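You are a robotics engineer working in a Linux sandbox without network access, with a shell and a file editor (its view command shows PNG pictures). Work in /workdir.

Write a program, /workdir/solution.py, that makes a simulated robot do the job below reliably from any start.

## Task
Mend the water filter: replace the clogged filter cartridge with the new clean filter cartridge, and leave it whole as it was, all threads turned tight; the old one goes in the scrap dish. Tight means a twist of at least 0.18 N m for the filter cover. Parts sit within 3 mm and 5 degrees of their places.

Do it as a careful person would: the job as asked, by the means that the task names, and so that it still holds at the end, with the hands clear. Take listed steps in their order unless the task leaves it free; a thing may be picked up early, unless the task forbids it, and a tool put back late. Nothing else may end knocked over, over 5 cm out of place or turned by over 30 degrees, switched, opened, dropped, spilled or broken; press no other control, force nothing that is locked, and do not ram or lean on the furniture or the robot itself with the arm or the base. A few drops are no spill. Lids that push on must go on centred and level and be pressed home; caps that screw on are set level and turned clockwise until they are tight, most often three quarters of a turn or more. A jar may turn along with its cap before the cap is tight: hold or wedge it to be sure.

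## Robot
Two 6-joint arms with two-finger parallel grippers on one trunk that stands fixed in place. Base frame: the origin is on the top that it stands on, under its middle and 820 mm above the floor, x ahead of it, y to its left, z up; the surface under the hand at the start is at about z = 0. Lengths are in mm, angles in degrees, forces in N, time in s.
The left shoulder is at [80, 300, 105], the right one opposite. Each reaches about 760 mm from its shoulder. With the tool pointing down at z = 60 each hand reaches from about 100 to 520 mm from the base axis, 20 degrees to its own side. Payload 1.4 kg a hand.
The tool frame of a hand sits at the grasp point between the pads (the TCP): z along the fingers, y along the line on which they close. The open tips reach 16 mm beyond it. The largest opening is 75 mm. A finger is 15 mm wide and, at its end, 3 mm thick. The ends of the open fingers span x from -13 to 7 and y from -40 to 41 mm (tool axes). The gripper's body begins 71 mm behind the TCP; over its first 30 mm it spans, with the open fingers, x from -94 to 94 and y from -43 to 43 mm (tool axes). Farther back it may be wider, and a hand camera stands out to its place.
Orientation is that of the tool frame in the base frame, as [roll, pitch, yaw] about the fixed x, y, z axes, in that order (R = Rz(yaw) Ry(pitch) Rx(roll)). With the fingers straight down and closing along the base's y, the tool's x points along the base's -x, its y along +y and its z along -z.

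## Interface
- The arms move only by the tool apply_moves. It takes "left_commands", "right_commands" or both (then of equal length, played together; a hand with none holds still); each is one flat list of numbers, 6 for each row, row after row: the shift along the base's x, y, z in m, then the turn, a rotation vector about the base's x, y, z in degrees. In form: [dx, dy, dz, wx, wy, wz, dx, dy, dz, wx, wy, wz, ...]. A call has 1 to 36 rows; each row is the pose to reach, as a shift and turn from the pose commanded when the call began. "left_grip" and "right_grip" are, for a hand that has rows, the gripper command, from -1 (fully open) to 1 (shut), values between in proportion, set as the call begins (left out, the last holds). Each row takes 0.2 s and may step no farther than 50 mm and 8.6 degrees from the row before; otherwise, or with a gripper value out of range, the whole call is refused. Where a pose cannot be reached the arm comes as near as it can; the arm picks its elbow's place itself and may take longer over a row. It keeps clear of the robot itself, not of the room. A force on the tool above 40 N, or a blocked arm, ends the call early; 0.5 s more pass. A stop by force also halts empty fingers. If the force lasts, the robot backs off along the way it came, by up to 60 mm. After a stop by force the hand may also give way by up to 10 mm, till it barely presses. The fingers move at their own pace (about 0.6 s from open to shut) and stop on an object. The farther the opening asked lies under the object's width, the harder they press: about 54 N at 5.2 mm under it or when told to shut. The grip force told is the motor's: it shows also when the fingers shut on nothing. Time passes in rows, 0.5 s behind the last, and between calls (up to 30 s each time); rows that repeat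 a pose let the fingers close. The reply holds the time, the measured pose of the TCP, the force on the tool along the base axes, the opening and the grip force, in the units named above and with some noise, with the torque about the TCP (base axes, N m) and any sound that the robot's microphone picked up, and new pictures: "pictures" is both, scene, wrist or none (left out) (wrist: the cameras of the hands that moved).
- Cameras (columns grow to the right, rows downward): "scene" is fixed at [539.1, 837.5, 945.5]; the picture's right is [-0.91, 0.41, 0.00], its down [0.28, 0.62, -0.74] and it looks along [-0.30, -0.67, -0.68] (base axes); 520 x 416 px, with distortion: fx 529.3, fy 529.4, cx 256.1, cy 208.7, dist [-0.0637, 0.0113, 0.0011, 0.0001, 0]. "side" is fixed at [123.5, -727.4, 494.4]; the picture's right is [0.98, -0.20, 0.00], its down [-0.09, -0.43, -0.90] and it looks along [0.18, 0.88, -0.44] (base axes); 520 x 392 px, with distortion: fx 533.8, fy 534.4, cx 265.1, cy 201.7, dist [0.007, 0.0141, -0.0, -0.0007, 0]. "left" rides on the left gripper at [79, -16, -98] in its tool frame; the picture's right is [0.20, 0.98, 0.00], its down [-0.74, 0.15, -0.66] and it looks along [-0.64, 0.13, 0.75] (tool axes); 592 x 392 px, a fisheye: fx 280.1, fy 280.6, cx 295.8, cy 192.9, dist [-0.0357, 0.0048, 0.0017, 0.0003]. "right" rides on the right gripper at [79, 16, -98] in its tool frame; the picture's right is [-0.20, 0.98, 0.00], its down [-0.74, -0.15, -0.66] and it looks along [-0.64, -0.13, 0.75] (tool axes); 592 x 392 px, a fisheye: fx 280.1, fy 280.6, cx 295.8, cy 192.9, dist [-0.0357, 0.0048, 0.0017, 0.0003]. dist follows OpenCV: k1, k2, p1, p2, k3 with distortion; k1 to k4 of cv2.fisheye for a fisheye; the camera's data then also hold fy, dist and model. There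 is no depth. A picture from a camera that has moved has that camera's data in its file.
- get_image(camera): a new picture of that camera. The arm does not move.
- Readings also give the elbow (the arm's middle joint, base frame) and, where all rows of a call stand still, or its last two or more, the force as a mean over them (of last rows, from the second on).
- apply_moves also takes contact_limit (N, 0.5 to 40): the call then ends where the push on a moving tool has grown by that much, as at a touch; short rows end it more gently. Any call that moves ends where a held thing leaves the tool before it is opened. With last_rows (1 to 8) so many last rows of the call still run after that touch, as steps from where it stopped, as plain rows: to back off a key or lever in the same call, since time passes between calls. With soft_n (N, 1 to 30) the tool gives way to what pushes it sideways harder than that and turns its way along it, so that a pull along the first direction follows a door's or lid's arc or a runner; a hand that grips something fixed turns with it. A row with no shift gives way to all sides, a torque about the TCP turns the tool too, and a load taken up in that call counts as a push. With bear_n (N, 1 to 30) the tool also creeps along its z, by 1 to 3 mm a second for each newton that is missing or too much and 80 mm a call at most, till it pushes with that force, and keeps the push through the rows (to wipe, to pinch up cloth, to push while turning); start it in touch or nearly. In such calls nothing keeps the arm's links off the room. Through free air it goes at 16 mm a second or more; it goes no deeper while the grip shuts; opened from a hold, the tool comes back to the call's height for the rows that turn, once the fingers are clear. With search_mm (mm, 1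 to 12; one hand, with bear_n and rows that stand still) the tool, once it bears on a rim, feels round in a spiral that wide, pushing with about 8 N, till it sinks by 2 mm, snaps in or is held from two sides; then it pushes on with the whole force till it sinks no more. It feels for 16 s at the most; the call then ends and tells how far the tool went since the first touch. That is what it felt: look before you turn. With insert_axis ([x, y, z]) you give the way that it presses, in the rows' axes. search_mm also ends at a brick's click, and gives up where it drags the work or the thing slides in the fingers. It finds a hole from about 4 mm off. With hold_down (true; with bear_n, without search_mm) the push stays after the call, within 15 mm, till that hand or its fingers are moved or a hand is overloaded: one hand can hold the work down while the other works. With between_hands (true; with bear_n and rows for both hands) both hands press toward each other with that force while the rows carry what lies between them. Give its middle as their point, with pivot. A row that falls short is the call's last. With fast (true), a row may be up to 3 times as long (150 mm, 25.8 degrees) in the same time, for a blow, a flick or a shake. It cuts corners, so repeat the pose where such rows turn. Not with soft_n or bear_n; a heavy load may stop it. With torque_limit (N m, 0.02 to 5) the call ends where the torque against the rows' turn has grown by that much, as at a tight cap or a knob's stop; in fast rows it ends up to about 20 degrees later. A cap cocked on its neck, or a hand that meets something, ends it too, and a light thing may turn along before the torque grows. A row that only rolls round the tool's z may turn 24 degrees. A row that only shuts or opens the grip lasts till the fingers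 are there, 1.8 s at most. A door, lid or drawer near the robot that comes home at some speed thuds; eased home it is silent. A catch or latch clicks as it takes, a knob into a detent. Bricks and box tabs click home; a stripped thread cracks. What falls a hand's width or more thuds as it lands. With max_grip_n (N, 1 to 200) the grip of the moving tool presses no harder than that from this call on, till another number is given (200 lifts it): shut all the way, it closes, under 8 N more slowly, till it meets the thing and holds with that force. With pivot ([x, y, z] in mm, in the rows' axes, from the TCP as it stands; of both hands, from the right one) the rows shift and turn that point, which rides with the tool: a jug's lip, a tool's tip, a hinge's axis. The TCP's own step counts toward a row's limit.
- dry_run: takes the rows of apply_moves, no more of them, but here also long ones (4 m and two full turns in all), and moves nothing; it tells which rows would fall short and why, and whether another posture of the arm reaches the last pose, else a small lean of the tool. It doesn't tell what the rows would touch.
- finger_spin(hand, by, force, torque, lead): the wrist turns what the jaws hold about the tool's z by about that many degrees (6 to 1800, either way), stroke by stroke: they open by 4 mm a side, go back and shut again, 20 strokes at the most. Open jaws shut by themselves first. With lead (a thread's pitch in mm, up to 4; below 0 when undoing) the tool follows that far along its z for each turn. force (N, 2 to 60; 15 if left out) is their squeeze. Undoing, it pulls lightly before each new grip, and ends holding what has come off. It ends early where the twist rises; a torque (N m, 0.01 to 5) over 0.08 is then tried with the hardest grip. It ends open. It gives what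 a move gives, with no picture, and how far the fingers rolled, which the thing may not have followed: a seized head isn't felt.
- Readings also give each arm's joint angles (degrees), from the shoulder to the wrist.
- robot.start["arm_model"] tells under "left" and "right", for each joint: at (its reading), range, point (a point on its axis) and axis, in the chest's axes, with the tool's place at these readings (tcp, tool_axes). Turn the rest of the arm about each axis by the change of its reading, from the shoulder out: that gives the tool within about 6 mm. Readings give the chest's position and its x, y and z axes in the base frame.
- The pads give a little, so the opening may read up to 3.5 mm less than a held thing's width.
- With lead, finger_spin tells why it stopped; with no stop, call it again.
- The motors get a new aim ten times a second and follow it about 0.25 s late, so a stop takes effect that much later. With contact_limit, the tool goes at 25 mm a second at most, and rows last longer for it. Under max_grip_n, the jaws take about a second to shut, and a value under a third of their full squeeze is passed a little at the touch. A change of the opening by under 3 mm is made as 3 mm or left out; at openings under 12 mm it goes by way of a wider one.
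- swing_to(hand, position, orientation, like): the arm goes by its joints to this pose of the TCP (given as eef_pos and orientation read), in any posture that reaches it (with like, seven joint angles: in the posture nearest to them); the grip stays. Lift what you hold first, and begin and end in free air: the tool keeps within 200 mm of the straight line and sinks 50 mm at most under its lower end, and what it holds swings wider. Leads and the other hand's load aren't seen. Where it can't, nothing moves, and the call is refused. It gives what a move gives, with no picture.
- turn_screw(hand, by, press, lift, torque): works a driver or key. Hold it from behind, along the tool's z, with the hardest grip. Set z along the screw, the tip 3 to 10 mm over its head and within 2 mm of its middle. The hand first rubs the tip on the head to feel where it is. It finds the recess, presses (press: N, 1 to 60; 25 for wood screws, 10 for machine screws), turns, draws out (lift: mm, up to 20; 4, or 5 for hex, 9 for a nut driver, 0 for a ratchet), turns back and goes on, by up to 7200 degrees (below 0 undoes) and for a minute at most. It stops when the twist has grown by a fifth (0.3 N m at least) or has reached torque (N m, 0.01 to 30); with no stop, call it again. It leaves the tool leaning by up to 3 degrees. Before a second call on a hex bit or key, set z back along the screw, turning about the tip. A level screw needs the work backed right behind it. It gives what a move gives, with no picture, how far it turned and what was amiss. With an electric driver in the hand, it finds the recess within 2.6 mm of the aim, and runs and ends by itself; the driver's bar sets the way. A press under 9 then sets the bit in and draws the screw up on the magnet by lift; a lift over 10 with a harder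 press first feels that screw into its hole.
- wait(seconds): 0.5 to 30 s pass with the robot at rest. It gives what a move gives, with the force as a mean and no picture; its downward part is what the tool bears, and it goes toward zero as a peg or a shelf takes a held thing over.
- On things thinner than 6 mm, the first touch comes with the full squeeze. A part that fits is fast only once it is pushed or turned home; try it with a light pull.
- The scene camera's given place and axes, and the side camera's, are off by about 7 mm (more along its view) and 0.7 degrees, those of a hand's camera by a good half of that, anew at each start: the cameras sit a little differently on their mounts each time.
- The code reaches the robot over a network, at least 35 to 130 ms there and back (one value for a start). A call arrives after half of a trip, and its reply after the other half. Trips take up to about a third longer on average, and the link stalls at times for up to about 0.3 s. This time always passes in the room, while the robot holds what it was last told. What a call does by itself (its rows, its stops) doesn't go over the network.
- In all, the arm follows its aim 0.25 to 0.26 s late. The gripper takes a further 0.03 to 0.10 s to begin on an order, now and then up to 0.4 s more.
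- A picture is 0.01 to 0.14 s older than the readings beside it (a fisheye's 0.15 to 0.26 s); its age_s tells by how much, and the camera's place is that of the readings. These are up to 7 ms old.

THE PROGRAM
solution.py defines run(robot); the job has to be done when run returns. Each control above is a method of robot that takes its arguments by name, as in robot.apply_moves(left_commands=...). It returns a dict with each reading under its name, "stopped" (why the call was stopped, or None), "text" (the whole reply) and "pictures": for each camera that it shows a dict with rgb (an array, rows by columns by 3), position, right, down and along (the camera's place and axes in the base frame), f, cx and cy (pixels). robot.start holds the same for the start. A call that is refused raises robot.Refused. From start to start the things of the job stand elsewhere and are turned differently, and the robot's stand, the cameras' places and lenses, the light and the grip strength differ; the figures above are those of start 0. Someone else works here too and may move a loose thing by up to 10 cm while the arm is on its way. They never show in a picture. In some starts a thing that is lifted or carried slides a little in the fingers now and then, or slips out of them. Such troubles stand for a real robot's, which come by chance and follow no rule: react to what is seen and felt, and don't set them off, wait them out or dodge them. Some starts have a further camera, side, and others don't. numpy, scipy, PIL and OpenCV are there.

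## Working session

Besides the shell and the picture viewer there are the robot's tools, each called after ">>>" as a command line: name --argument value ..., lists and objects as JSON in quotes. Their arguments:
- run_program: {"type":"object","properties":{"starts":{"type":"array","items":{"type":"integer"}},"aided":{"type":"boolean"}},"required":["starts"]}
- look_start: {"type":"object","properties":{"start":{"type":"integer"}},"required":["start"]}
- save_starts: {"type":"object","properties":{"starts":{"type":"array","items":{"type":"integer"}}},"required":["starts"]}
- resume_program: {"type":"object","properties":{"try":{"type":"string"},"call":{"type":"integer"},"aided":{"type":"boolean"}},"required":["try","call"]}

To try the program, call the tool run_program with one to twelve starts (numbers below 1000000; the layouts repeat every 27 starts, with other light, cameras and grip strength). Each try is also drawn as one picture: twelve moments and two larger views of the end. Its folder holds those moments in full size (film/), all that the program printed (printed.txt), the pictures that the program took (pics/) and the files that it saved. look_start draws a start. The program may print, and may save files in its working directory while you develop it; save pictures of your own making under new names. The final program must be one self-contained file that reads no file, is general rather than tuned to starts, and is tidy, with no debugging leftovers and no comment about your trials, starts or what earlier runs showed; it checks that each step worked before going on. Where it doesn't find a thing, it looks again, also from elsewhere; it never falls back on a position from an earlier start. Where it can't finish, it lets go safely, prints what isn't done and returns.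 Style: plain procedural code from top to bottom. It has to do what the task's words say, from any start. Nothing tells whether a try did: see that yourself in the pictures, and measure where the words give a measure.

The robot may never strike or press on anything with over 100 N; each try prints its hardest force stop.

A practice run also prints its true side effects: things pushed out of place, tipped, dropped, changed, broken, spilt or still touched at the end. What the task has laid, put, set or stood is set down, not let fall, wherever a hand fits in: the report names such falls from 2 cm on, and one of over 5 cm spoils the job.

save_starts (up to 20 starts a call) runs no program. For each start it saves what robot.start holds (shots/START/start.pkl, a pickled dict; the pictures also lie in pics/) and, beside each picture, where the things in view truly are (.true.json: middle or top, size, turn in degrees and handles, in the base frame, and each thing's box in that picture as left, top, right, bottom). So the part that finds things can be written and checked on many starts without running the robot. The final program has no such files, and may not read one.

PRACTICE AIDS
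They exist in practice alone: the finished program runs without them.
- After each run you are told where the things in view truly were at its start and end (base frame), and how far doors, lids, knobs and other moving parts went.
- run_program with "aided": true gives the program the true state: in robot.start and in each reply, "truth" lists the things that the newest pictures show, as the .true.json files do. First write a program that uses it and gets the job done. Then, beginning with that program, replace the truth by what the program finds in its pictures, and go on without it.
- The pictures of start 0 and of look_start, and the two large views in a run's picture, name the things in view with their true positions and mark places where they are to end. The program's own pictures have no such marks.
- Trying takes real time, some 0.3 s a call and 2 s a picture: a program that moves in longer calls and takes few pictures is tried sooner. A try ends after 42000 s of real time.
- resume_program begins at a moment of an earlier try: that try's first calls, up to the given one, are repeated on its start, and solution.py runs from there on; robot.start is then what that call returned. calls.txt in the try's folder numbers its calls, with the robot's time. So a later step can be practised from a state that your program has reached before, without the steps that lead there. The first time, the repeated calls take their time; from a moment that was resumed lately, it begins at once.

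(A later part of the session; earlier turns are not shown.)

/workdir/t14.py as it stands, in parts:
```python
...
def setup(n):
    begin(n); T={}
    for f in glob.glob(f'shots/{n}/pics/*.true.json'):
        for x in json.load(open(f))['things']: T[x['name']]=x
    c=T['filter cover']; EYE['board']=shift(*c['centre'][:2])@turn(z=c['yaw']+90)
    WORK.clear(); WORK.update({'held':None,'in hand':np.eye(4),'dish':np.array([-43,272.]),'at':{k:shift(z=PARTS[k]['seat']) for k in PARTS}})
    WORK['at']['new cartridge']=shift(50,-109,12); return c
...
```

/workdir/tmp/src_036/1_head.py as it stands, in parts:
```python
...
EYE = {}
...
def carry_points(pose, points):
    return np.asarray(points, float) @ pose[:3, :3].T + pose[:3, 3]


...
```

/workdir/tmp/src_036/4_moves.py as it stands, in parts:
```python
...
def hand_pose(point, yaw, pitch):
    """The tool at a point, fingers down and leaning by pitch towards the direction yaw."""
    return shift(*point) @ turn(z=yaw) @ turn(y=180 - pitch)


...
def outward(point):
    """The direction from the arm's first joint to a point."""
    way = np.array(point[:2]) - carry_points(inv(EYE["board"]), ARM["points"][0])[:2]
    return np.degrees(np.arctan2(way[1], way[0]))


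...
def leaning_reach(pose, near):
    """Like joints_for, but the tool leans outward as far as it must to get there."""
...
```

```bash
cd /workdir && cat src/6_*.py
```

```text
# ---------------------------------------------------------------- planning around the things on the board

def yaw_of(hand):
    return np.degrees(np.arctan2(-hand[0, 1], hand[1, 1]))


def held_pose():
    return tool_now() @ WORK["in hand"]


def held_height():
    return lowest(WORK["held"], held_pose())


def standing(without=None):
    """All that stands on the board, as rows of x, y, radius and top."""
    things = [(0, 0, HOUSING_RADIUS, HOUSING_TOP), *PEGS]
    things += [(x * (BLOCK[0] - 6), y * (BLOCK[1] - 6), 7, BLOCK[2]) for x, y, _ in grid(1, 1, 0, 0.25)]
    if "dish" in WORK:
        wall = [step[:2] for step in grid(1, 1, 0, 0.125) if np.abs(step).max() == 1]
        things += [(*WORK["dish"] + step * (DISH_HALF - 3), 5, DISH_TOP) for step in wall]
    for name, pose in WORK["at"].items():
        for radius, along in PARTS[name]["shape"] if name not in (without, WORK["held"]) else ():
            x, y, z = carry_points(pose, (0, 0, along))
            things.append((x, y, radius, z + radius * norm(pose[:2, 2])))
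    return np.array(things, float)


def clear_height():
    return max(standing()[:, 3].max(), MAT_Z + PARTS["cover"]["height"]) + 25


def whereabouts(name):
    pose = WORK["at"][name]
    x, y, z = pose[:3, 3]
    if lean_of(pose) > 5:
        return "astray"
    if np.hypot(x, y) < 3.5 and abs(z - PARTS[name]["seat"]) < PARTS[name]["play"]:
        return "filter"
    if abs(z - ground(x, y)) > 3 or np.hypot(x, y) < PARTS[name]["radius"] + 60:
        return "astray"
    return {MAT_Z: "mat", DISH_FLOOR: "dish"}.get(ground(x, y), "astray")


def opening(name):
    return min(2 * PARTS[name]["radius"] + 14, FULL_GAP)


def clearance(points, things):
    apart = norm(points[:, None, :2] - things[:, :2], axis=2) - things[:, 2]
    return np.maximum(apart, points[:, None, 2] - things[:, 3]).min(initial=np.inf)


def room_for(hand, name):
    """How far the hand, open for a part, stays from the ground and from all but what is right under the tool.

    A blocked view of the fingertips counts as little room."""
    gap = opening(name)
    chains = finger_outlines(gap) + [[(-94, y, -71), (100, y, -71)] for y in (-43, -15, 15, 43)]
    points = carry_points(hand, np.vstack([strokes(chain, 5)[0] for chain in chains]))
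    tips = carry_points(hand, [(x, y, TIP) for x in (-5, 7) for y in (-gap / 2, gap / 2)])
    body = carry_points(hand, [(x, y, -71) for x in (-94, 100) for y in (-43, 43)])
    for y in np.linspace(-gap / 2 - 20, gap / 2 + 20, 7):
        sweep = strokes([(-5, np.clip(y, -gap / 2, gap / 2), TIP), (-94, y, -55)], 5)[0]
        points = np.vstack([points, carry_points(hand, sweep)])
    things = standing(name)
    things = things[(norm(things[:, :2] - hand[:2, 3], axis=1) > 12) & (things[:, 3] > tips[:, 2].min())]
    sight = carry_points(hand, strokes([(0, 0, TIP), EYE["mount"][:3, 3]], 5)[0])
    room = min(clearance(points, things), max(clearance(sight, things), 2), body[:, 2].min() - MAT_Z - 4)
    sunk = min(ground(*tips.mean(axis=0)[:2]), MAT_Z) - tips[:, 2].min()
    return min(room, -sunk) if sunk > 1 else room


def best_hand(hands, name, rise):
    """The first of these poses that the arm reaches, also higher by rise, with room around it. Else the roomiest.

    Gives the pose and its room."""
    best = (None, -np.inf)
    for hand in hands:
        room = room_for(hand, name)
        if room > best[1] + 1 and within_reach(hand) and within_reach(shift(z=rise) @ hand):
            best = hand, room
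            if room > ROOM:
                break
    return best


def hover(name, hand):
    """The pose above this one at which the open fingers are off a part."""
    up = np.cross(hand[:3, 1], np.cross([0, 0, 1], hand[:3, 1]))
    return shift(*up * max(PARTS[name]["height"] - PARTS[name]["tips"] + 8, 22)) @ hand


def grasp_pose(name, pose, yaw, pitch):
    """The hand's pose on a part. Yaw and pitch are those that it would have if the part stood upright."""
    part, lean = PARTS[name], np.radians(abs(pitch))
    height = part["tips"] + part["depth"] / 2 * np.cos(lean) + 7 * np.sin(lean)
    tilt = np.cross([0, 0, 1], pose[:3, 2])
    frame = shift(*pose[:3, 3]) @ turn(*tilt * lean_of(pose) / norm(tilt)) if lean_of(pose) > 5 else shift(*pose[:3, 3])
    return frame @ hand_pose((0, 0, height), yaw, pitch) @ shift(z=part["depth"] / 2 - TIP)


def slanting_grasps(name, pose):
    """Grasps for a part that leans, the best first: across its lean, and with little pitch now and once it stands."""
    heading, found = np.degrees(np.arctan2(pose[1, 2], pose[0, 2])), []
    for yaw in heading + np.arange(0, 360, 15):
        for pitch in range(-180, 180, 4):
            hand = grasp_pose(name, pose, yaw, pitch)
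            lean, skew = 180 - lean_of(hand), abs(hand[2, 1])
            swing = abs(wrap(yaw_of(hand) - outward(pose[:3, 3])))
            if lean < MOST_PITCH and skew < 0.4 and swing < 120:
                found.append((hand, max(abs(pitch), lean) + 100 * skew + 0.05 * swing))
    return [hand for hand, _ in sorted(found, key=merit_of)]


def plan_grasp(name):
    pose, pitches = WORK["at"][name], range(PARTS[name]["pitch"], MOST_PITCH, 6)
    hands = (grasp_pose(name, pose, outward(pose[:3, 3]) + yaw, pitch) for pitch in pitches for yaw in YAW_CHOICES)
    grasp, room = best_hand(slanting_grasps(name, pose) if lean_of(pose) > 5 else hands, name, 25)
    if room < -4:
        raise Trouble(f"the {name} is out of reach")
    return grasp


def held_pitch():
    """The pitch that the hand would have if the held part stood upright."""
    return np.degrees(np.arctan2(-WORK["in hand"][0, 2], -WORK["in hand"][2, 2]))


def release_lean():
    """The lean at which the held part is put down: none, one that it rights itself from, or else on its side."""
    part = PARTS[WORK["held"]]
    lean = max(abs(held_pitch()) - part["slant"], 0)
    return lean if lean < part["rocks"] else 90


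def best_release(place, rise):
    """The hand's pose that puts the held part down at a place, and its room.

    One that is laid on its side gets its top turned towards the arm as far as may be, ready for a better grip."""
    name, side = WORK["held"], np.sign(held_pitch())
    stance = turn(y=side * release_lean()) @ shift(z=-PARTS[name]["length"] / 2)
    hand = shift(z=-lowest(name, stance)) @ stance @ turn(z=-yaw_of(inv(WORK["in hand"]))) @ inv(WORK["in hand"])
    yaws = YAW_CHOICES[::-1] if side * release_lean() == 90 else YAW_CHOICES
    return best_hand((shift(*place) @ turn(z=outward(place) + yaw) @ hand for yaw in yaws), name, rise)


def plan_release(place):
    for rise in (15, 0):
        hand, _ = best_release(place, rise)
        if hand is not None:
            return hand
    raise Trouble(f"the {WORK['held']} cannot be brought to its place")


def spot_on_mat():
    """A place on the mat for the held part: clear of everything, within reach, and near its usual one."""
    part, things = PARTS[WORK["held"]], standing()
    size = np.hypot(part["radius"], 0.6 * part["length"] * np.sin(np.radians(release_lean())))
    edge = size + 12
    spots = np.mgrid[MAT[0] + edge:MAT[1] - edge:10, MAT[2] + edge:MAT[3] - edge:10].reshape(2, -1).T
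    apart = norm(spots[:, None] - things[:, :2], axis=2) - things[:, 2] - size
    lack = np.maximum(15 + 0.4 * (things[:, 3] - MAT_Z) - apart, 0).max(axis=1)
    order = np.argsort(0.3 * norm(spots - part["aside"], axis=1) + lack)
    for room in (ROOM - 1, ROOM / 2, 0):
        for spot in spots[order][apart[order].min(axis=1) > room]:
            if ground(*spot) == MAT_Z and best_release((*spot, MAT_Z), 25)[1] > room:
                return np.r_[spot, MAT_Z]
    raise Trouble(f"there is no room for the {WORK['held']}")


def spot_in_dish():
    """The place for the held part that is nearest to the dish's middle and within reach."""
    steps = grid(24, 24, 0, 6)
    for step in steps[np.argsort(norm(steps, axis=1))]:
        place = np.r_[WORK["dish"], DISH_FLOOR] + step
        if best_release(place, 25)[1] > 0:
            return place
    raise Trouble("the dish is out of reach")


def travel(robot, pose):
    """Take the empty hand to a pose by way of a height that clears everything on the board."""
    here, height = tool_now(), clear_height() + TIP
    if norm((here - pose)[:2, 3]) > 15 or norm(rotation_vector(inv(here) @ pose)) > 35:
        for end in (here, pose):
            if end[2, 3] < height - 3:
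                glide(robot, shift(z=height - end[2, 3]) @ end)
    glide(robot, pose)


def look_from(robot, x, y, swing=0):
    """Look down from over a place, or from as near to it as the robot's mast and its other arm allow."""
    ahead, left, _ = carry_points(EYE["board"], (x, y, 0))
    x += max(120 - ahead, left + 20 - ahead, 0)
    travel(robot, hand_pose((x, y, 170), outward((x, y)) + swing, 12))
    return look(robot)


def look_at(robot, point, swing):
    """Look down on a point with the hand turned by swing from its easiest direction."""
    x, y, _ = point - carry_points(turn(z=outward(point) + swing), (45, 0, 0))
    return look_from(robot, x, y, swing)


# ---------------------------------------------------------------- keeping track of the parts

def review(view):
    """Note where the dish and the loose parts stand now, as far as they show."""
    spot_dish(view)
    for name in PARTS:
        known = WORK["at"].get(name)
        if name != WORK["held"] and (known is None or known[2, 3] < BLOCK[2]):
            pose = spot_standing(view, name, (MAT_Z,))
            if pose is not None and (known is None or norm((pose - known)[:2, 3]) > 10):
                say("NOTE review", name, pose[:3, 3])
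                WORK["at"][name] = pose


def spot(view, name):
    """Seek a part where it was last, on the filter, and wherever else it may stand upright. Gives its pose or None."""
    guesses, last = [(shift(z=PARTS[name]["seat"]), 2.0)], WORK["at"].get(name)
    if last is not None and whereabouts(name) == "astray":
        pose, merit = spot_around(view, name, last)
        if merit > 0 and (lean_of(pose) > 7 or pose[2, 3] > ground(*pose[:2, 3]) + 4):
            return pose
    if last is not None and last[2, 3] < BLOCK[2] + 4:
        guesses.insert(0, (shift(*last[:2, 3], ground(*last[:2, 3])), 0.0))
    for guess, rise in guesses:
        pose, merit = spot_at(view, name, guess, rise)
        if merit > 0:
            return pose
    return spot_standing(view, name, (MAT_Z, DISH_FLOOR, BLOCK[2]))


def search(robot, name):
    """Look over the board for a part that may have fallen anywhere, and then closely at each likely place.

    Gives its likeliest pose or None."""
    part, views, best = PARTS[name], [], (None, 0.0)
    set_gap(robot, FULL_GAP)
    for station in STATIONS:
        views.append(look_from(robot, *station))
        pose = spot_standing(views[-1], name, (MAT_Z, DISH_FLOOR))
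        if pose is not None and spot_at(look_at(robot, pose[:3, 3], 0), name, pose)[1] > 0:
            return pose
    places = changed_places(views, name)
    was_near = name in WORK["at"] and norm(WORK["at"][name][:2, 3]) < 2 * HOUSING_RADIUS
    places.insert(0 if was_near else 2, (0, 0, (part["seat"] + part["entry"] + part["length"]) / 2))
    for place in places:
        views = [look_at(robot, place, swing) for swing in (60, -60, 0)]
        found = spot_fallen(views, name, place)
        say("NOTE seeking", name, np.array(place), round(found[1], 2), middle_of(name, found[0])[:3, 3].round(), round(lean_of(found[0])))
        best = max(best, found, key=merit_of)
        if best[1] > 0.1:
            break
    return best[0]


def find_part(robot, name):
    """Look for a part from where the hand is, then from higher up and from either side, then all over the board."""
    pose, place = spot(look(robot), name), WORK["at"].get(name, tool_now())[:3, 3]
    for swing in (0, 70, -70):
        if pose is None:
            pose = spot(look_at(robot, place, swing), name)
    if pose is None:
        pose = search(robot, name)
    if pose is None:
        raise Trouble(f"the {name} is not to be found")
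    WORK["at"][name] = pose


def fit_in_hand(view, pose, spread):
    """Fit the held part, with the spread along the hand's level axes. The rubber gasket is squashed by the grip."""
    name, hand = WORK["held"], tool_now()
    width = min(1.0, (ARM["gap"] + 0.9) / 2 / PARTS[name]["radius"]) if name == "gasket" else 1.0
    squash = hand @ np.diag([1, width, 1, 1]) @ inv(hand)
    pose, merit = fit_part(view, name, squash @ pose, spread, shift(*hand[:3, 3]) @ turn(z=yaw_of(hand)))
    pose = inv(squash) @ pose
    return shift(*pose[:3, 3]) @ turn(*rotation_vector(pose)), merit


def note_grip(robot, name):
    """See where a part that has just been gripped sits between the fingers."""
    seat = inv(tool_now()) @ WORK["at"][name]
    WORK.update({"held": name, "in hand": shift(y=-seat[1, 3]) @ seat})
    view = look(robot)
    pose, merit = fit_in_hand(view, held_pose(), [1.5, 0.7, 0, 0, 0, 3 * (name == "cover")])
    say("gripped", name, ARM["gap"], (inv(tool_now()) @ pose)[:3, 3], round(merit, 2))
    if merit > 0:
        WORK["in hand"] = inv(tool_now()) @ pose
    WORK["as gripped"] = WORK["in hand"]


def check_hold(robot):
    """See where the held part sits between the fingers, since it may have slid or swung. Gives the view."""
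    view, name = look(robot), WORK["held"]
    hand, depth, spin = tool_now(), PARTS[name]["depth"], 2 * (name == "cover")
    gripped, pivot = hand @ WORK["as gripped"], hand @ shift(z=TIP - depth / 2)
    steps = carry_points(turn(z=yaw_of(hand)) @ shift(z=-0.15 * depth), grid(min(6, depth), 0, depth / 2, 0.8))
    guesses = guesses_for([view], name, [pivot @ turn(y=by) @ inv(pivot) @ gripped for by in range(-15, 16, 3)], steps)
    pose, merit = fit_in_hand(view, gripped, [1, 0.3, min(1.5, 0.2 * depth), 0, 1, spin])
    slid = max((fit_in_hand(view, guess, [1.5, 0.5, 2, 0.7 * spin, 2, 2 * spin]) for guess in guesses), key=merit_of)
    say("hold", WORK["held"], (inv(hand) @ pose)[:3, 3], round(merit, 2), (inv(hand) @ slid[0])[:3, 3], round(slid[1], 2), round(lean_of(inv(pose) @ slid[0]), 1))
    if slid[1] > max(merit + 0.15, 2 * merit + 0.05, 0):
        say("NOTE slid", WORK["held"], (slid[0] - held_pose())[:3, 3], round(lean_of(inv(held_pose()) @ slid[0]), 1), round(merit, 2), round(slid[1], 2))
        pose, merit = slid
        WORK["as gripped"] = inv(hand) @ pose
    if merit > 0:
        WORK["in hand"] = inv(hand) @ pose
    return view


# ---------------------------------------------------------------- handling the parts

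def open_fingers(robot, name):
    """Open the fingers off a part. From the gasket they rise half open, or they could wedge in the strainer's rim."""
    loose = 2 * PARTS[name]["radius"] + 3.5
    if name == "gasket" and ARM["gap"] < loose:
        set_gap(robot, loose)
        sink(robot, -9)
    set_gap(robot, opening(name))


def pick_up(robot, name):
    part = PARTS[name]
    for attempt in range(8):
        travel(robot, hover(name, plan_grasp(name)))
        set_gap(robot, opening(name))
        expected = WORK["at"][name]
        find_part(robot, name)
        if norm((WORK["at"][name] - expected)[:3, 3]) > 12:
            continue
        grasp = plan_grasp(name)
        miss = inv(tool_now()) @ hover(name, grasp)
        if norm(rotation_vector(miss)) > 20 and attempt < 3:
            continue
        if norm((tool_now() - hover(name, grasp))[:2, 3]) > 2.5 or norm(rotation_vector(miss)) > 8:
            travel(robot, hover(name, grasp))
        move(robot, shift(z=1.5) @ grasp, step=6)
        if norm((tool_now() - grasp)[:3, 3]) < 9:
            trim(robot, (0, 0, TIP), carry_points(grasp, (0, 0, TIP)), 1.3, 0.15 * part["depth"])
            set_gap(robot, 0, part["force"])
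            if -6 < ARM["gap"] - 2 * part["radius"] < 3:
                note_grip(robot, name)
                return
        say("NOTE no grip", name, ARM["gap"], (tool_now() - grasp)[:3, 3])
        open_fingers(robot, name)
        move(robot, hover(name, grasp))
    raise Trouble(f"the {name} could not be gripped")


def lift(robot):
    """Raise the held part straight up till it clears everything."""
    for _ in range(3):
        if held_height() < clear_height() - 7:
            move(robot, shift(z=clear_height() - held_height()) @ tool_now())
            review(check_hold(robot))


def carry_over(robot, place):
    glide(robot, shift(z=clear_height() - place[2]) @ plan_release(place))
    review(check_hold(robot))


def let_go(robot):
    name, hand = WORK["held"], tool_now()
    say("release", held_pose()[:3, 3], ARM["reply"]["right_contact_force"])
    WORK["held"] = None
    open_fingers(robot, name)
    if hand[2, 3] < clear_height() + TIP:
        move(robot, hover(name, hand), step=8)


def lower_onto(robot, level):
    """Let the held part down till it rests at a level. Tells whether it got there."""
    for _ in range(3):
        sink(robot, held_height() - level + 4.5)
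        if abs(held_height() - level) > 2.5:
            say("NOTE rests off", held_pose()[:3, 3], level)
            check_hold(robot)
        if held_height() < level + 2:
            return True
    return False


def stand_down(robot, choose_spot):
    """Stand the held part at the spot that choose_spot gives, once two looks on the way down leave that choice as it is."""
    for tries_left in range(3, -1, -1):
        lift(robot)
        place = choose_spot()
        carry_over(robot, place)
        if norm(choose_spot() - place) < 15 or not tries_left:
            move(robot, shift(z=25) @ plan_release(place))
            review(check_hold(robot))
            if norm(choose_spot() - place) < 15:
                break
    move(robot, shift(z=4) @ plan_release(place), step=5)
    lower_onto(robot, place[2])
    WORK["at"][WORK["held"]] = held_pose() if release_lean() == 90 else shift(*held_pose()[:2, 3], place[2])


def line_up(robot, place):
    """Hold the part so, a little above a place, that the shoulder alone will bring it there."""
    for attempt in range(6):
        joints = joints_for(plan_release(place))
        above = tool_pose(joints - shoulder_turn(joints, 7))
        goal = carry_points(above, WORK["in hand"][:3, 3])
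        miss = held_pose()[:3, 3] - goal
        say("miss", miss, lean_of(inv(above) @ tool_now()))
        if norm(miss) > 8 or lean_of(inv(above) @ tool_now()) > 2:
            move(robot, above, step=8)
        elif attempt and norm(miss[:2]) < 0.9 and abs(miss[2]) < 3:
            return
        else:
            trim(robot, WORK["in hand"][:3, 3], goal, 0.45, 2.0)
        check_hold(robot)


def set_into_filter(robot):
    """Line the held part up on the filter's axis and let it down to its seat. Tells whether it got there."""
    name = WORK["held"]
    seat, entry = PARTS[name]["seat"], PARTS[name]["entry"]
    axis = WORK["at"]["new cartridge"][:2, 3] if entry > HOUSING_TOP else np.zeros(2)
    carry_over(robot, (*axis, entry))
    for offset in ((0, 0), (0, 0), (1.2, 0), (-1.2, 0), (0, 1.2), (0, -1.2)):
        line_up(robot, (*axis + offset, entry - 2))
        sink(robot, min(held_pose()[2, 3] - seat + 4, 18))
        say("sunk to", held_pose()[:3, 3], ARM["reply"]["right_contact_force"])
        if held_pose()[2, 3] > seat + 2:
            check_hold(robot)
        if held_pose()[2, 3] < entry - 3:
            if held_pose()[2, 3] > seat + 10:
                move(robot, shift(z=3) @ plan_release((*axis + offset, seat)), step=4, free=False)
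            if held_pose()[2, 3] < seat + 1 or lower_onto(robot, seat):
                WORK["at"][name] = shift(*axis, seat)
                return True
        say("NOTE not in", name, held_pose()[:3, 3])
        move(robot, shift(z=entry + 6 - held_pose()[2, 3]) @ tool_now(), step=4, free=False)
    return False


def transfer(robot, name, goal):
    """Take a part to the mat, the dish or the filter, and take it up again till it has been set there and is seen so.

    A part that needed an unusual grip is first stood on the mat, and only from there does one go into the filter."""
    for attempt in range(10):
        if attempt and goal == "filter" and whereabouts(name) == "mat" and name in STACK[1:]:
            confirm(robot, STACK[STACK.index(name) - 1], "filter")
        slipped = False
        try:
            pick_up(robot, name)
            lift(robot)
            awkward = abs(held_pitch() - PARTS[name]["pitch"]) > 28 or release_lean() > 0
            if goal == "mat" or awkward or (goal == "filter" and whereabouts(name) != "mat"):
                stand_down(robot, spot_on_mat)
            elif goal == "dish":
                stand_down(robot, spot_in_dish)
            elif not set_into_filter(robot):
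                stand_down(robot, spot_on_mat)
        except Slipped:
            say("SLIPPED", name, held_pose()[:3, 3], ARM["gap"])
            print(f"The {name} slipped out of the fingers.")
            slipped = True
            if norm((held_pose() - WORK["at"][name])[:2, 3]) > 15:
                WORK["at"][name] = shift(*held_pose()[:2, 3], MAT_Z)
        let_go(robot)
        find_part(robot, name)
        say("MOVED", name, whereabouts(name), WORK["at"][name][:3, 3], round(lean_of(WORK["at"][name])))
        if whereabouts(name) == goal and not slipped:
            return
    raise Trouble(f"the {name} could not be brought to the {goal}")


def confirm(robot, name, goal):
    """See that a part is still where it was put, and put it back if it is not."""
    travel(robot, hover(name, plan_grasp(name)))
    set_gap(robot, opening(name))
    find_part(robot, name)
    say("NOTE confirm", name, whereabouts(name))
    if whereabouts(name) != goal:
        transfer(robot, name, goal)
```

```bash
cd /workdir && cat src/7_*.py; cat final.py build.sh
```

```text
# ---------------------------------------------------------------- the steps of the job

def park_left_arm(robot):
    robot.apply_moves(left_commands=np.outer(eased(12), [-0.09, 0.1, 0.09, 0, -22, 0]).ravel().tolist())


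def survey(robot):
    """Find the board, the dish and the new cartridge, and learn the errors of arm and camera from several views."""
    move(robot, shift(z=40) @ tool_now())
    for point, yaw in (((220, -210, 190), 20), ((200, -60, 200), 40), ((270, -140, 185), 55)):
        move(robot, hand_pose(point, yaw, 12))
        if find_board(take_view(robot)):
            break
    else:
        raise Trouble("the filter's board is not to be found")
    for point, yaw in (((-50, -60, 175), 10), ((-50, -30, 175), 80), ((-30, -10, 170), 45)):
        move(robot, hand_pose(point, yaw, 12))
        view = look(robot)
        fit_fingers(view)
        review(view)
    say('calibrated', EYE['errors'][6:18])
    for station in STATIONS:
        view = look_from(robot, *station)
        review(view)
        WORK["before"].append(dict(rgb=view["rgb"], camera=view["camera"], at=dict(WORK["at"])))
    if "dish" not in WORK:
        raise Trouble("the scrap dish is not to be found")
    if "new cartridge" not in WORK["at"]:
        find_part(robot, "new cartridge")


def cover_grasp(swing):
    """The hand's pose on the cover on the housing, turned by swing from its easiest direction."""
    return grasp_pose("cover", WORK["at"]["cover"], outward((0, 0)) + swing, PARTS["cover"]["pitch"])


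def cover_height(robot):
    """Measure how high the cover sits on its thread. Gives None if it does not show well."""
    view, cover = look(robot), WORK["at"]["cover"]
    guess = guesses_for([view], "cover", [cover @ turn(z=yaw) for yaw in range(-30, 30, 5)], grid(4, 4, 0, 0.7))[0]
    pose, merit = fit_part(view, "cover", guess, [1.5, 1.5, 3, 1, 1, 4])
    say("cover", pose[:3, 3], rotation_vector(pose), round(merit, 2))
    if merit <= 0:
        return None
    WORK["at"]["cover"] = shift(z=np.clip(pose[2, 3], SHUT_Z, PARTS["cover"]["seat"]))
    return pose[2, 3]


def reach_round_cover(robot, swing):
    """Bring the open fingers round the cover to where a stroke begins. Gives the cover's height as measured."""
    set_gap(robot, FULL_GAP)
    if tool_now()[2, 3] > cover_grasp(swing)[2, 3] + 20:
        move(robot, hover("cover", cover_grasp(swing)))
        look(robot)
    move(robot, cover_grasp(swing), step=22)
    return cover_height(robot)


def turn_cover(robot, by, **options):
    """Grip the cover and turn it by up to so many degrees, following the thread. Tells whether it went all the way."""
    grasp, height = cover_grasp(-by / 2), WORK["at"]["cover"][2, 3]
    set_gap(robot, 0)
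    first = yaw_of(tool_now())
    rise = np.clip(height + THREAD_PITCH * by / 360, SHUT_Z, PARTS["cover"]["seat"]) - height - 2 * (by < 0)
    done = move(robot, shift(z=rise) @ turn(z=by) @ grasp, step=16, free=False, **options)
    turned = wrap(yaw_of(tool_now()) - first)
    say('stroke gap', ARM['gap'], 'turned', round(turned,1), ARM['reply']['right_torque'], ARM['reply']['right_contact_force'], tool_now()[:3,3])
    WORK["at"]["cover"] = shift(z=np.clip(height + THREAD_PITCH * turned / 360, SHUT_Z, PARTS["cover"]["seat"]))
    return done


def unscrew(robot):
    """Undo the cover till it stands at the thread's top and has stopped rising."""
    heights = []
    for _ in range(16):
        height = reach_round_cover(robot, -STROKE / 2)
        if height is not None:
            heights.append(height)
        if len(heights) > 2 and heights[-1] > PARTS["cover"]["seat"] - 1.5 and heights[-1] - heights[-3] < 1.5:
            move(robot, hover("cover", tool_now()))
            return
        turn_cover(robot, STROKE)
    raise Trouble("the cover does not come loose")


def tighten(robot):
    """Turn the gripped cover on in small steps. Tells whether its twist rose well above the one asked for."""
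    grasp, joints = tool_now(), ARM["joints"]
    for angle in range(3, 25, 3):
        joints = leaning_reach(turn(z=-angle) @ grasp, joints)
        send(robot, [joints] * 2)
        pause(robot)
        say("twist", angle, ARM["reply"]["right_torque"])
        if ARM["reply"]["right_torque"][2] > TIGHT_TWIST:
            return True
    return False


def screw_on(robot):
    """Turn the cover down its thread. Tells whether it ended tight and shut."""
    stops = 0
    for _ in range(14):
        reach_round_cover(robot, STROKE / 2)
        if turn_cover(robot, -STROKE, torque_limit=0.25):
            continue
        if WORK["at"]["cover"][2, 3] < SHUT_Z + 3 and tighten(robot):
            set_gap(robot, FULL_GAP)
            cover_height(robot)
            say("TIGHT", WORK["at"]["cover"][:3, 3])
            if WORK["at"]["cover"][2, 3] < SHUT_Z + 2:
                return True
        say("NOTE early stop", WORK["at"]["cover"][:3, 3])
        stops += 1
        if stops > 3:
            break
    return False


def shut_filter(robot):
    for _ in range(2):
        transfer(robot, "cover", "filter")
        if screw_on(robot):
            return
        unscrew(robot)
    raise Trouble("the cover does not screw down")


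def withdraw(robot):
    """Stand down whatever is still held, and take the hand up and away from the work."""
    height = 0.0
    try:
        if WORK["held"]:
            stand_down(robot, spot_on_mat)
    except Slipped:
        print(f"The {WORK['held']} slipped out of the fingers.")
    except (Trouble, robot.Refused):
        print(f"No free place was reached for the {WORK['held']}, so it is let down where it is.")
        height = held_height() - ground(*held_pose()[:2, 3])
    WORK["held"] = None
    try:
        if height > 0:
            move(robot, shift(z=-height) @ tool_now(), step=8, free=False, contact_limit=20)
        set_gap(robot, FULL_GAP)
        move(robot, shift(z=max(clear_height() + TIP + 10 - tool_now()[2, 3], 0)) @ tool_now(), step=8)
        move(robot, hand_pose(carry_points(inv(EYE["board"]), (250, -280, 200)), 10, 15))
    except (Trouble, robot.Refused):
        print("The hand could not be drawn all the way back.")


def run(robot):
    set_up_arm(robot)
    set_up_eye(robot)
    inside = {name: shift(z=PARTS[name]["seat"]) for name in ("old cartridge", "strainer", "gasket")}
    WORK.clear()
    WORK.update({"held": None, "in hand": np.eye(4), "at": dict(inside, cover=shift(z=SHUT_Z)), "before": []})
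    moves = [("cover", "mat"), ("gasket", "mat"), ("strainer", "mat"), ("old cartridge", "dish"),
             ("new cartridge", "filter"), ("strainer", "filter"), ("gasket", "filter")]
    try:
        park_left_arm(robot)
        survey(robot)
        unscrew(robot)
        while moves:
            transfer(robot, *moves[0])
            moves.pop(0)
        if whereabouts("old cartridge") != "dish":
            confirm(robot, "old cartridge", "dish")
        shut_filter(robot)
        print("Done: the new cartridge is in, the cover is tight, and the old cartridge is in the dish.")
    except (Trouble, robot.Refused) as trouble:
        undone = [f"{name} to the {goal}" for name, goal in moves] + ["cover screwed on tight"]
        print(f"Stopped: {trouble}. Not done: {', '.join(undone)}.")
    withdraw(robot)
# builds the stripped solution.py
import glob,re,subprocess
s=''.join(open(f).read() for f in sorted(glob.glob('/workdir/src/[0-9]_*.py')))
s='\n'.join(l for l in s.split('\n') if not re.match(r'\s*(say\(|view\["(debug|share|score)"\] =)',l))
s=s.replace('''    return make_view(raw)


def make_view(raw):
''','')
s=s.replace('''    view["placed"] = fit_board(view, (8, 4, 2)) or fit_board(view, (24, 14, 8, 4, 2))
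''','''    if not fit_board(view, (8, 4, 2)):
        fit_board(view, (24, 14, 8, 4, 2))
''')
s=re.sub(r'\n+(# -{20})',r'\n\n\n\1',s).rstrip()+'\n'
open('/workdir/solution.py','w').write(s); compile(s,'s','exec')
print(len(s.split('\n')),'lines; longest',max(map(len,s.split('\n'))))
print(subprocess.run('python3 -m pyflakes /workdir/solution.py',shell=True,capture_output=True,text=True).stdout)
assert 'say(' not in s
#!/bin/bash
# build.sh [extra files...]: concatenates the parts
cd /workdir; cat src/[0-9]_*.py "$@" > solution.py; python3 -m py_compile solution.py
```

```bash
cd /workdir && cat dev.py && cat t31.py && cat t14.py && cat ds.sh && cat off.py && ls runs | tail -8
```

```text
import pickle, copy, sys, os
np.set_printoptions(precision=2,suppress=True,linewidth=170)
_take=take_view; _N=[0]; LOG=open('log.txt','w')
def say(*a):
    print(f"[{ARM['reply']['t']:.0f} c{_C[0]}]",*a,file=LOG); LOG.flush()
_C=[0]
def take_view(robot):
    g=robot.get_image(camera="right"); raw=g["pictures"]["right"]["rgb"]
    st=dict(png=cv2.imencode('.png',raw)[1],ARM={k:v for k,v in ARM.items() if k!='reply'},EYE={k:(v if k!='lens' else {a:b for a,b in v.items() if a!='rgb'}) for k,v in EYE.items()},truth=g.get('truth'),WORK={k:v for k,v in WORK.items() if k!='before'},call=_C[0])
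    pickle.dump(st,open(f'w{_N[0]:03d}.pkl','wb'))
    if len(WORK.get('before',[]))==len(STATIONS) and not os.path.exists('before.pkl'): pickle.dump(WORK['before'],open('before.pkl','wb'))
    t=[x for x in (g.get('truth') or []) if any(w in x['name'] for w in ('filter c','gasket','strainer','housing','scrap dish'))]
    B=inv(EYE['board']@twist(EYE['errors'][:6]))
    say('view',_N[0],'by',sys._getframe(3).f_code.co_name,'tool',tool_pose(ARM['joints'])[:3,3].round(1),'gap',ARM['gap'],*[f"{x['name'].replace('filter ','').replace(' cartridge','').replace('water ','')}:{[int(c) for c in x['centre']]}t{x.get('tilt')}" for x in t])
    _N[0]+=1
    return make_view(raw.astype(float))
class Spy:
    def __init__(s,r): s.r=r; s.start=r.start; s.Refused=r.Refused
    def __getattr__(s,n):
        f=getattr(s.r,n)
        def g(**k):
            _C[0]+=1; r=f(**k)
            for l in r['text'].split('\n'):
                if n!='get_image' and l.strip() and not l.startswith(('left_','right_','chest','t:','truth','picture','right joints allow')): say('TXT',n,l[:250])
            if r.get('stopped'): say('STOPPED',r['stopped'])
            return r
        return g
def _brief(x):
    if isinstance(x,np.ndarray) and x.shape==(4,4): return f"{x[:3,3].round(1)}r{rotation_vector(x).round(0)}"
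    if isinstance(x,tuple): return '('+' '.join(_brief(y) for y in x)+')'
    if isinstance(x,(float,np.floating)): return f'{x:.2f}'
    if isinstance(x,(dict,Spy)): return ''
    return str(x)
def _wrap(n,extra=None):
    f=globals().get(n)
    if f is None: return
    def g(*a,**k):
        r=f(*a,**k); say(n,*[_brief(x) for x in a if isinstance(x,str)],'->',_brief(r),*(extra(r) if extra else ())); return r
    globals()[n]=g
_wrap('spot'); _wrap('fit_fingers'); _wrap('spot_on_mat'); _wrap('spot_in_dish',lambda r:('dish',WORK['dish']))
_look=look
def look(robot):
    v=_look(robot)
    if not v['placed'] or v['share'][0]<50: say('BOARD',v['placed'],v['share'])
    return v
_run=run
def run(robot): _run(Spy(robot))
_follow=follow
def follow(robot,path,free=True,**o):
    q0=ARM['joints'].copy(); r=_follow(robot,path,free,**o); e=ARM['joints']-path[-1]
    say('  follow',len(path),'free' if free else 'PRESS','d',(path[-1]-q0).round(0),'e',e,'mm',(forward(ARM['joints'])-forward(path[-1]))[:3,3].round(1),'lag',ARM['lag']); return r
def restore(robot,f):
    d=pickle.load(open(f,'rb')); ARM.update(d['ARM']); EYE.update(d['EYE']); WORK.update(d['WORK']); WORK['before']=pickle.load(open(os.path.dirname(f)+'/before.pkl','rb')); ARM['reply']={'t':0}; take_readings(robot.wait(seconds=0.5))
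# offline: all "seeking" triples of some runs
from off import *
import re
def triples(run):
    V=[];R=[]
    for l in open(run+'/log.txt'):
        m=re.search(r'\] view (\d+)',l)
        if m: V.append(int(m[1]))
        m=re.search(r'c(\d+)\] NOTE seeking ([a-z ]+) \[([^]]*)\]',l)
        if m: R.append((int(m[1]),m[2],np.array(m[3].split(),float),V[-3:]))
    return R
if __name__=='__main__':
    run='runs/'+sys.argv[1]; B=true_board(run); L=[]
    for c,name,pt,vs in triples(run):
        if str(c) not in sys.argv[2:]: continue
        views=[seen(f'{run}/w{n:03d}.pkl') for n in vs]; T={}
        for v in views: T.update(truths(v,B))
        t=time.time(); pose,m=spot_fallen(views,name,pt)
        print(c,name,pt,vs,'merit',round(m,2),'mid',middle_of(name,pose)[:3,3],'lean',round(lean_of(pose)),'low',round(lowest(name,pose),1),'true',T.get(name,[None])[0],[v['placed'] for v in views],[tuple(map(int,v['share'])) for v in views],round(time.time()-t))
        for v in views:
            p,mm=fit_part(v,name,pose,[4,4,4,8,8,8*(name=='cover')],middle_of(name,pose)); L.append(crop(v,name,pose,3,50,f'{mm:.2f} {v["debug"][0]:.2f} {v["debug"][1]:.2f}'))
    sheet(L,3)
from off import *
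import off
from multiprocessing import Pool
off.say=lambda *a:None
def setup(n):
    begin(n); T={}
    for f in glob.glob(f'shots/{n}/pics/*.true.json'):
        for x in json.load(open(f))['things']: T[x['name']]=x
    c=T['filter cover']; EYE['board']=shift(*c['centre'][:2])@turn(z=c['yaw']+90)
    WORK.clear(); WORK.update({'held':None,'in hand':np.eye(4),'dish':np.array([-43,272.]),'at':{k:shift(z=PARTS[k]['seat']) for k in PARTS}})
    WORK['at']['new cartridge']=shift(50,-109,12); return c
def one(n):
    c=setup(n); s=f"{n} {c['centre'][:2]}"; t=time.time()
    for name,goal in [("cover", "mat"), ("gasket", "mat"), ("strainer", "mat"), ("old cartridge", "dish"),("new cartridge", "filter"), ("strainer", "filter"), ("gasket", "filter"),('cover','filter')]:
        try:
            g=plan_grasp(name); r=room_for(g,name); dy=wrap(yaw_of(g)-outward(WORK['at'][name][:3,3])); WORK['held']=name; WORK['in hand']=inv(g)@WORK['at'][name]
            p=spot_on_mat() if goal=='mat' else spot_in_dish() if goal=='dish' else np.array([0,0,PARTS[name]['seat']])
            h,r2=best_release(p,15); WORK['at'][name]=shift(*p); WORK['held']=None
            s+=f" |{name[:3]} "+(f"{p[0]:.0f},{p[1]:.0f} r{r2:.0f} y{wrap(yaw_of(h)-outward(p)):.0f}" if goal!='filter' else f"p{180-lean_of(g):.0f} r{r:.0f} y{dy:.0f}")
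        except Trouble as e: s+=f' TROUBLE {e}'; break
    return s+f' {time.time()-t:.0f}s'
if __name__=='__main__':
    for s in Pool(2).map(one,range(27)): print(s)
#!/bin/bash
for d in runs/$1_start*; do echo "== $d"; python3 - $d <<'P'
import sys,re
key={'cover':'cover','gasket':'gasket','strainer':'strainer','old cartridge':'clogged','new cartridge':'clean'}; T={}
for l in open(sys.argv[1]+'/log.txt'):
    if '] view' in l:
        for n,k in key.items():
            m=re.search(k+r':(\[[^]]*\]t\w+)',l)
            if m: T[n]=m[1]
    elif re.search('CHAOS|MOVED|FOUND|FAILED|SLIPPED|no grip|STOPPED|rests off|not in|TIGHT|seeking',l) and 'torque' not in l:
        n=[n for n in key if n in l and re.search('MOVED|FOUND|FAILED|no grip',l)]
        print(re.sub(r' +',' ',re.sub(r'(\d\.\d\d)\d+',r'\1',l.strip()))[:100].replace('NOTE ',''),*['TRUE '+T.get(x,'?') for x in n[:1]])
P
done
# offline helpers
import pickle,glob,sys,time,os,json
import numpy as np,cv2
for f in sorted(glob.glob('/workdir/src/[0-9]_*.py')): exec(compile(open(f).read(),f,'exec'))
np.set_printoptions(precision=2,suppress=True,linewidth=170)
class Fake:
    def __init__(s,start): s.start=start
def begin(n):
    r=Fake(pickle.load(open(f'/workdir/shots/{n}/start.pkl','rb'))); set_up_arm(r); set_up_eye(r); return r
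def old_view(f):
    d=pickle.load(open(f,'rb')); take_readings(d['r']); return make_view(d['pic']['rgb'].astype(float))
def canvas(view,sc=2):
    return cv2.resize(np.clip(view['raw'],0,255).astype(np.uint8),None,fx=sc,fy=sc,interpolation=cv2.INTER_CUBIC)
def dots(im,px,col,sc=2,r=1):
    for p in np.reshape(px,(-1,2)):
        if np.all(np.abs(p)<3000): cv2.circle(im,tuple(int(round(((v+.5)*sc-.5)*8)) for v in p),r*8,col,-1,cv2.LINE_AA,3)
def sheet(L,cols,name='v'):
    H=max(l.shape[0] for l in L); W=max(l.shape[1] for l in L)
    L=[np.pad(l,((0,H-l.shape[0]),(0,W-l.shape[1]),(0,0))) for l in L]
    while len(L)%cols: L.append(L[0]*0)
    cv2.imwrite(f'/workdir/tmp/{name}.png',np.vstack([np.hstack(L[i:i+cols]) for i in range(0,len(L),cols)])[...,::-1])
def load(f):
    d=pickle.load(open(f,'rb')); ARM.clear(); ARM.update(d['ARM']); EYE.clear(); EYE.update(d['EYE'])
    if d.get('WORK') is not None and 'WORK' in globals(): WORK.clear(); WORK.update(d['WORK'])
    v=make_view(cv2.imdecode(d['png'],1).astype(float)); v['truth']=d['truth']; return v
def seen(f):
    v=load(f); v['placed']=fit_board(v,(8,4,2)) or fit_board(v,(24,14,8,4,2)); return v
def crop(v,name,pose,sc=3,half=55,txt=''):
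    im=canvas(v,sc); o=part_outline(name,pose,v['camera'])[0]; px=to_pixels(v['camera'],carry_points(pose,o)); dots(im,px,(0,255,0),sc)
    c=((px.max(0)+px.min(0))/2*sc).astype(int); h=int(half*sc); im=np.pad(im,((2*h,2*h),(2*h,2*h),(0,0)))[c[1]+h:c[1]+3*h,c[0]+h:c[0]+3*h].copy()
    cv2.putText(im,txt,(2,14),0,0.5,(255,0,255),1); return im
TN={'filter cover':'cover','clean filter cartridge':'new cartridge','clogged filter cartridge':'old cartridge','mesh strainer':'strainer','filter gasket':'gasket'}
def true_board(run):
    A={}
    for f in sorted(glob.glob(run+'/w*.pkl'))[:4]:
        for x in pickle.load(open(f,'rb'))['truth'] or []: A[x['name']]=np.array(x.get('centre',[0,0,0]),float)
    c,d=A['filter cover'],A['scrap dish']
    return shift(*c[:2])@turn(z=np.degrees(np.arctan2(*(d-c)[1::-1])-np.arctan2(272.1,-43)))
def truths(v,B):
    return {TN[x['name']]:(carry_points(inv(B),x['centre']),x) for x in v['truth'] or [] if x['name'] in TN}
034_start2717
034_start2718
034_start2719
034_start2720
034_start2721
035_start2713
036_start42
036_start44
```

```bash
cd /workdir && cat drill.py && cat t28.py && cat rg.sh sm.sh
```

```text
# practice only: topples the parts on purpose, then has the program fetch them
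import os, random, re, traceback
_m=re.search(r'start(\d+)',os.getcwd()); _seed=int(_m.group(1)); _rng=random.Random(_seed)
def topple(robot,name):
    pick_up(robot,name); lift(robot)
    for _ in range(500):
        if PARTS[name]['neck']:
            p=np.array([_rng.uniform(-60,40),_rng.choice([_rng.uniform(90,170),_rng.uniform(-130,-90),_rng.uniform(-130,-90)]),MAT_Z+_rng.uniform(72,110)]); pitch=_rng.choice([48,-42]) if name!='old cartridge' else -15
        else:
            a=_rng.uniform(0,6.28); d=np.array([np.cos(a),np.sin(a)]); p=np.r_[d/np.abs(d).max()*(np.array(BLOCK[:2])+_rng.uniform(.1,.5)*PARTS[name]['radius']),125]; pitch=5
            if _rng.random()<0.4: p=np.r_[d*_rng.uniform(3,15),150]
        P=hand_pose(p,outward(p)+_rng.uniform(-100,100),pitch)
        if within_reach(P) and within_reach(shift(z=20)@P) and room_for(P,name)>(25 if PARTS[name]['neck'] else 0) and (not PARTS[name]['neck'] or (norm(standing()[:,:2]-(P@WORK['in hand'])[:2,3],axis=1)-standing()[:,2]).min()>40): break
    glide(robot,shift(z=max(0,tool_now()[2,3]-p[2]))@P); move(robot,P); say('CHAOS drop',name,held_pose()[:3,3],lean_of(held_pose())); WORK['at'][name]=shift(*held_pose()[:2,3],MAT_Z); let_go(robot); robot.wait(seconds=2)
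def drill(robot,name,k):
    for _ in range(k):
        try: topple(robot,name)
        except Slipped: say('SLIPPED in topple'); let_go(robot)
        find_part(robot,name); say('FOUND',name,WORK['at'][name][:3,3],round(lean_of(WORK['at'][name]))); transfer(robot,name,'mat')
def run(robot):
    robot=Spy(robot); set_up_arm(robot); set_up_eye(robot)
    inside = {name: shift(z=PARTS[name]["seat"]) for name in ("old cartridge", "strainer", "gasket")}
    WORK.clear(); WORK.update({"held": None, "in hand": np.eye(4), "at": dict(inside, cover=shift(z=SHUT_Z)), "before": []})
    park_left_arm(robot); survey(robot); unscrew(robot)
    for name,k in (('cover',3),('new cartridge',2),('gasket',2),('strainer',2),('old cartridge',2)):
        try: drill(robot,name,k)
        except Trouble as e:
            say('FAILED',name,repr(e),traceback.format_exc()[-900:]); withdraw(robot)
from off import *
L=[]
for n in sys.argv[1:]:
    if 'start' in n: run=n; continue
    v=load(f'runs/{run}/w{int(n):03d}.pkl'); im=canvas(v,1)[:310]; cv2.putText(im,n,(4,16),0,0.6,(255,0,255),2); L.append(im)
sheet(L,3 if len(L)>4 else 2)
#!/bin/bash
# rg.sh dir from to [width]: log lines of these calls
awk -v a=$2 -v b=$3 '{ if (match($0,/ c[0-9]+\]/)) { c=substr($0,RSTART+2,RLENGTH-3)+0; if (c>=a && c<=b) print } }' runs/$1/log.txt | sed 's/ lag \[.*//' | cut -c1-${4:-200}
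#!/bin/bash
# sm.sh run-number: one summary per start
for d in $(ls -d runs/$1_start* | sort -t t -k3 -n); do echo "== $d $(tail -1 $d/calls.txt | cut -d' ' -f1-3)"; grep -E "SLIPPED|TIGHT|TXT|BOARD False|NOTE" $d/log.txt | grep -v "left joints allow\|torque grew\|^\[1[0-9] c.*review new" | cut -c1-${2:-170}; grep -v "^$\|^Done" $d/printed.txt | tail -3 | cut -c1-200; done
```

```bash
cd /workdir && cat > t40.py <<'E'
# which look poses are reachable
from t14 import *
setup(17)
print('rows: ahead; columns: left from -520 to 200')
for a in range(100,560,20):
    s=''
    for l in range(-520,201,20):
        x,y,_=carry_points(inv(EYE['board']),(a,l,0)); k=0
        for sw in (0,60,-60,70,-70):
            try: leaning_reach(hand_pose((x,y,170),outward((x,y))+sw,12),None)
            except Trouble: k+=1
        s+='.' if k==0 else str(k)
    print(a,s)
E
time python3 t40.py; ./rg.sh 036_start44 480 500 220 | tail -32
```

```text
rows: ahead; columns: left from -520 to 200
100 ........4454544......................
120 .........23432.......................
140 ..........111........................
160 .....................................
180 .....................................
200 .....................................
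220 .....................................
240 .....................................
260 .....................................
280 .....................................
300 .....................................
320 .....................................
340 .....................................
360 .....................................
380 .....................................
400 .....................................
420 .....................................
440 .....................................
460 .....................................
480 .....................................
500 .....................................
520 .....................................
540 .....................................
[928 c481]   follow 17 free d [  7.   8.  -7.  -9. -11. -68.] e [ 0.21  0.1   0.05  0.1  -0.14 -0.19] mm [-1.2  0.6 -0.7]
[928 c482] view 94 by look_from tool [-41.3 -29.5 169.3] gap 75.0 clean:[350, -206, 50]t0 mesh strainer:[307, -95, 95]t0 gasket:[307, -95, 102]t0 cover:[157, -284, 35]t123 clogged:[306, -95, 68]t0 housing:[307, -95, 38]t
[933 c484]   follow 11 free d [ 13.  32. -42.   9.  -0.  -0.] e [-0.1   0.48 -0.55  0.54 -0.13 -0.05] mm [ 0.2 -0.4 -1. ]
[933 c485] view 95 by look_from tool [-19.8 119.6 169.1] gap 75.0 clean:[350, -206, 50]t0 mesh strainer:[307, -95, 95]t0 gasket:[307, -95, 102]t0 cover:[157, -284, 35]t123 clogged:[306, -95, 68]t0 housing:[307, -95, 38]t
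[939 c487]   follow 21 free d [-42. -46.  54.  -6.   6.  29.] e [ 0.01  0.27 -0.04  0.01  0.44  0.18] mm [ 0.7 -1.  -0.8]
[939 c488] view 96 by look_from tool [ -29.3 -161.   169.2] gap 75.0 clean:[350, -206, 50]t0 mesh strainer:[307, -95, 95]t0 gasket:[307, -95, 102]t0 cover:[157, -284, 35]t123 clogged:[306, -95, 68]t0 housing:[307, -95, 3
[945 c490]   follow 17 free d [ 18.  34. -36.   2. -12. -58.] e [ 0.04  0.17  0.08  0.17 -0.28 -0.03] mm [-1.2  0.5 -1.4]
[945 c491] view 97 by look_from tool [ 68.8 -19.6 168.6] gap 75.0 clean:[350, -206, 50]t0 mesh strainer:[307, -95, 95]t0 gasket:[307, -95, 102]t0 cover:[157, -284, 35]t123 clogged:[306, -95, 68]t0 housing:[307, -95, 38]t
[950 c493]   follow 15 free d [ 30. -29.  32.  -5.   4.  20.] e [ 0.04 -0.02  0.31  0.09  0.52  0.15] mm [ 0.3 -1.9 -1.4]
[950 c494] view 98 by look_from tool [-129.5  -11.9  168.7] gap 75.0 clean:[350, -206, 50]t0 mesh strainer:[307, -95, 95]t0 gasket:[307, -95, 102]t0 cover:[157, -284, 35]t123 clogged:[306, -95, 68]t0 housing:[307, -95, 3
[955 c496]   follow 10 free d [-16. -16.  11.   6.   6.  29.] e [-0.25  0.13  0.14  0.    0.36 -0.25] mm [ 1.1 -1.6 -1. ]
[955 c497] view 99 by look_from tool [-128.8 -101.5  169.1] gap 75.0 clean:[350, -206, 50]t0 mesh strainer:[307, -95, 95]t0 gasket:[307, -95, 102]t0 cover:[157, -284, 35]t123 clogged:[306, -95, 68]t0 housing:[307, -95, 3
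[955 c497] FAILED cover Trouble("a place is out of the arm's reach") in find_part
real	3m52.070s
user	3m43.729s
sys	0m0.207s
```

```bash
cd /workdir && python3 t31.py 036_start42 182 1108
```

```text
182 cover [-50. 119.  44.] [33, 34, 35] merit -0.1 mid [-39.11 115.73  46.81] lean 97 low 12.0 true [-47.34 111.58  44.  ] [True, True, True] [(123, 171), (243, 352), (174, 252)] 32
1108 strainer [ 76. -46.  21.] [190, 191, 192] merit -0.08 mid [ 74.02 -49.55  19.19] lean 7 low 12.0 true [ 76.69 -47.    17.  ] [True, True, True] [(189, 262), (150, 183), (159, 279)] 9
```

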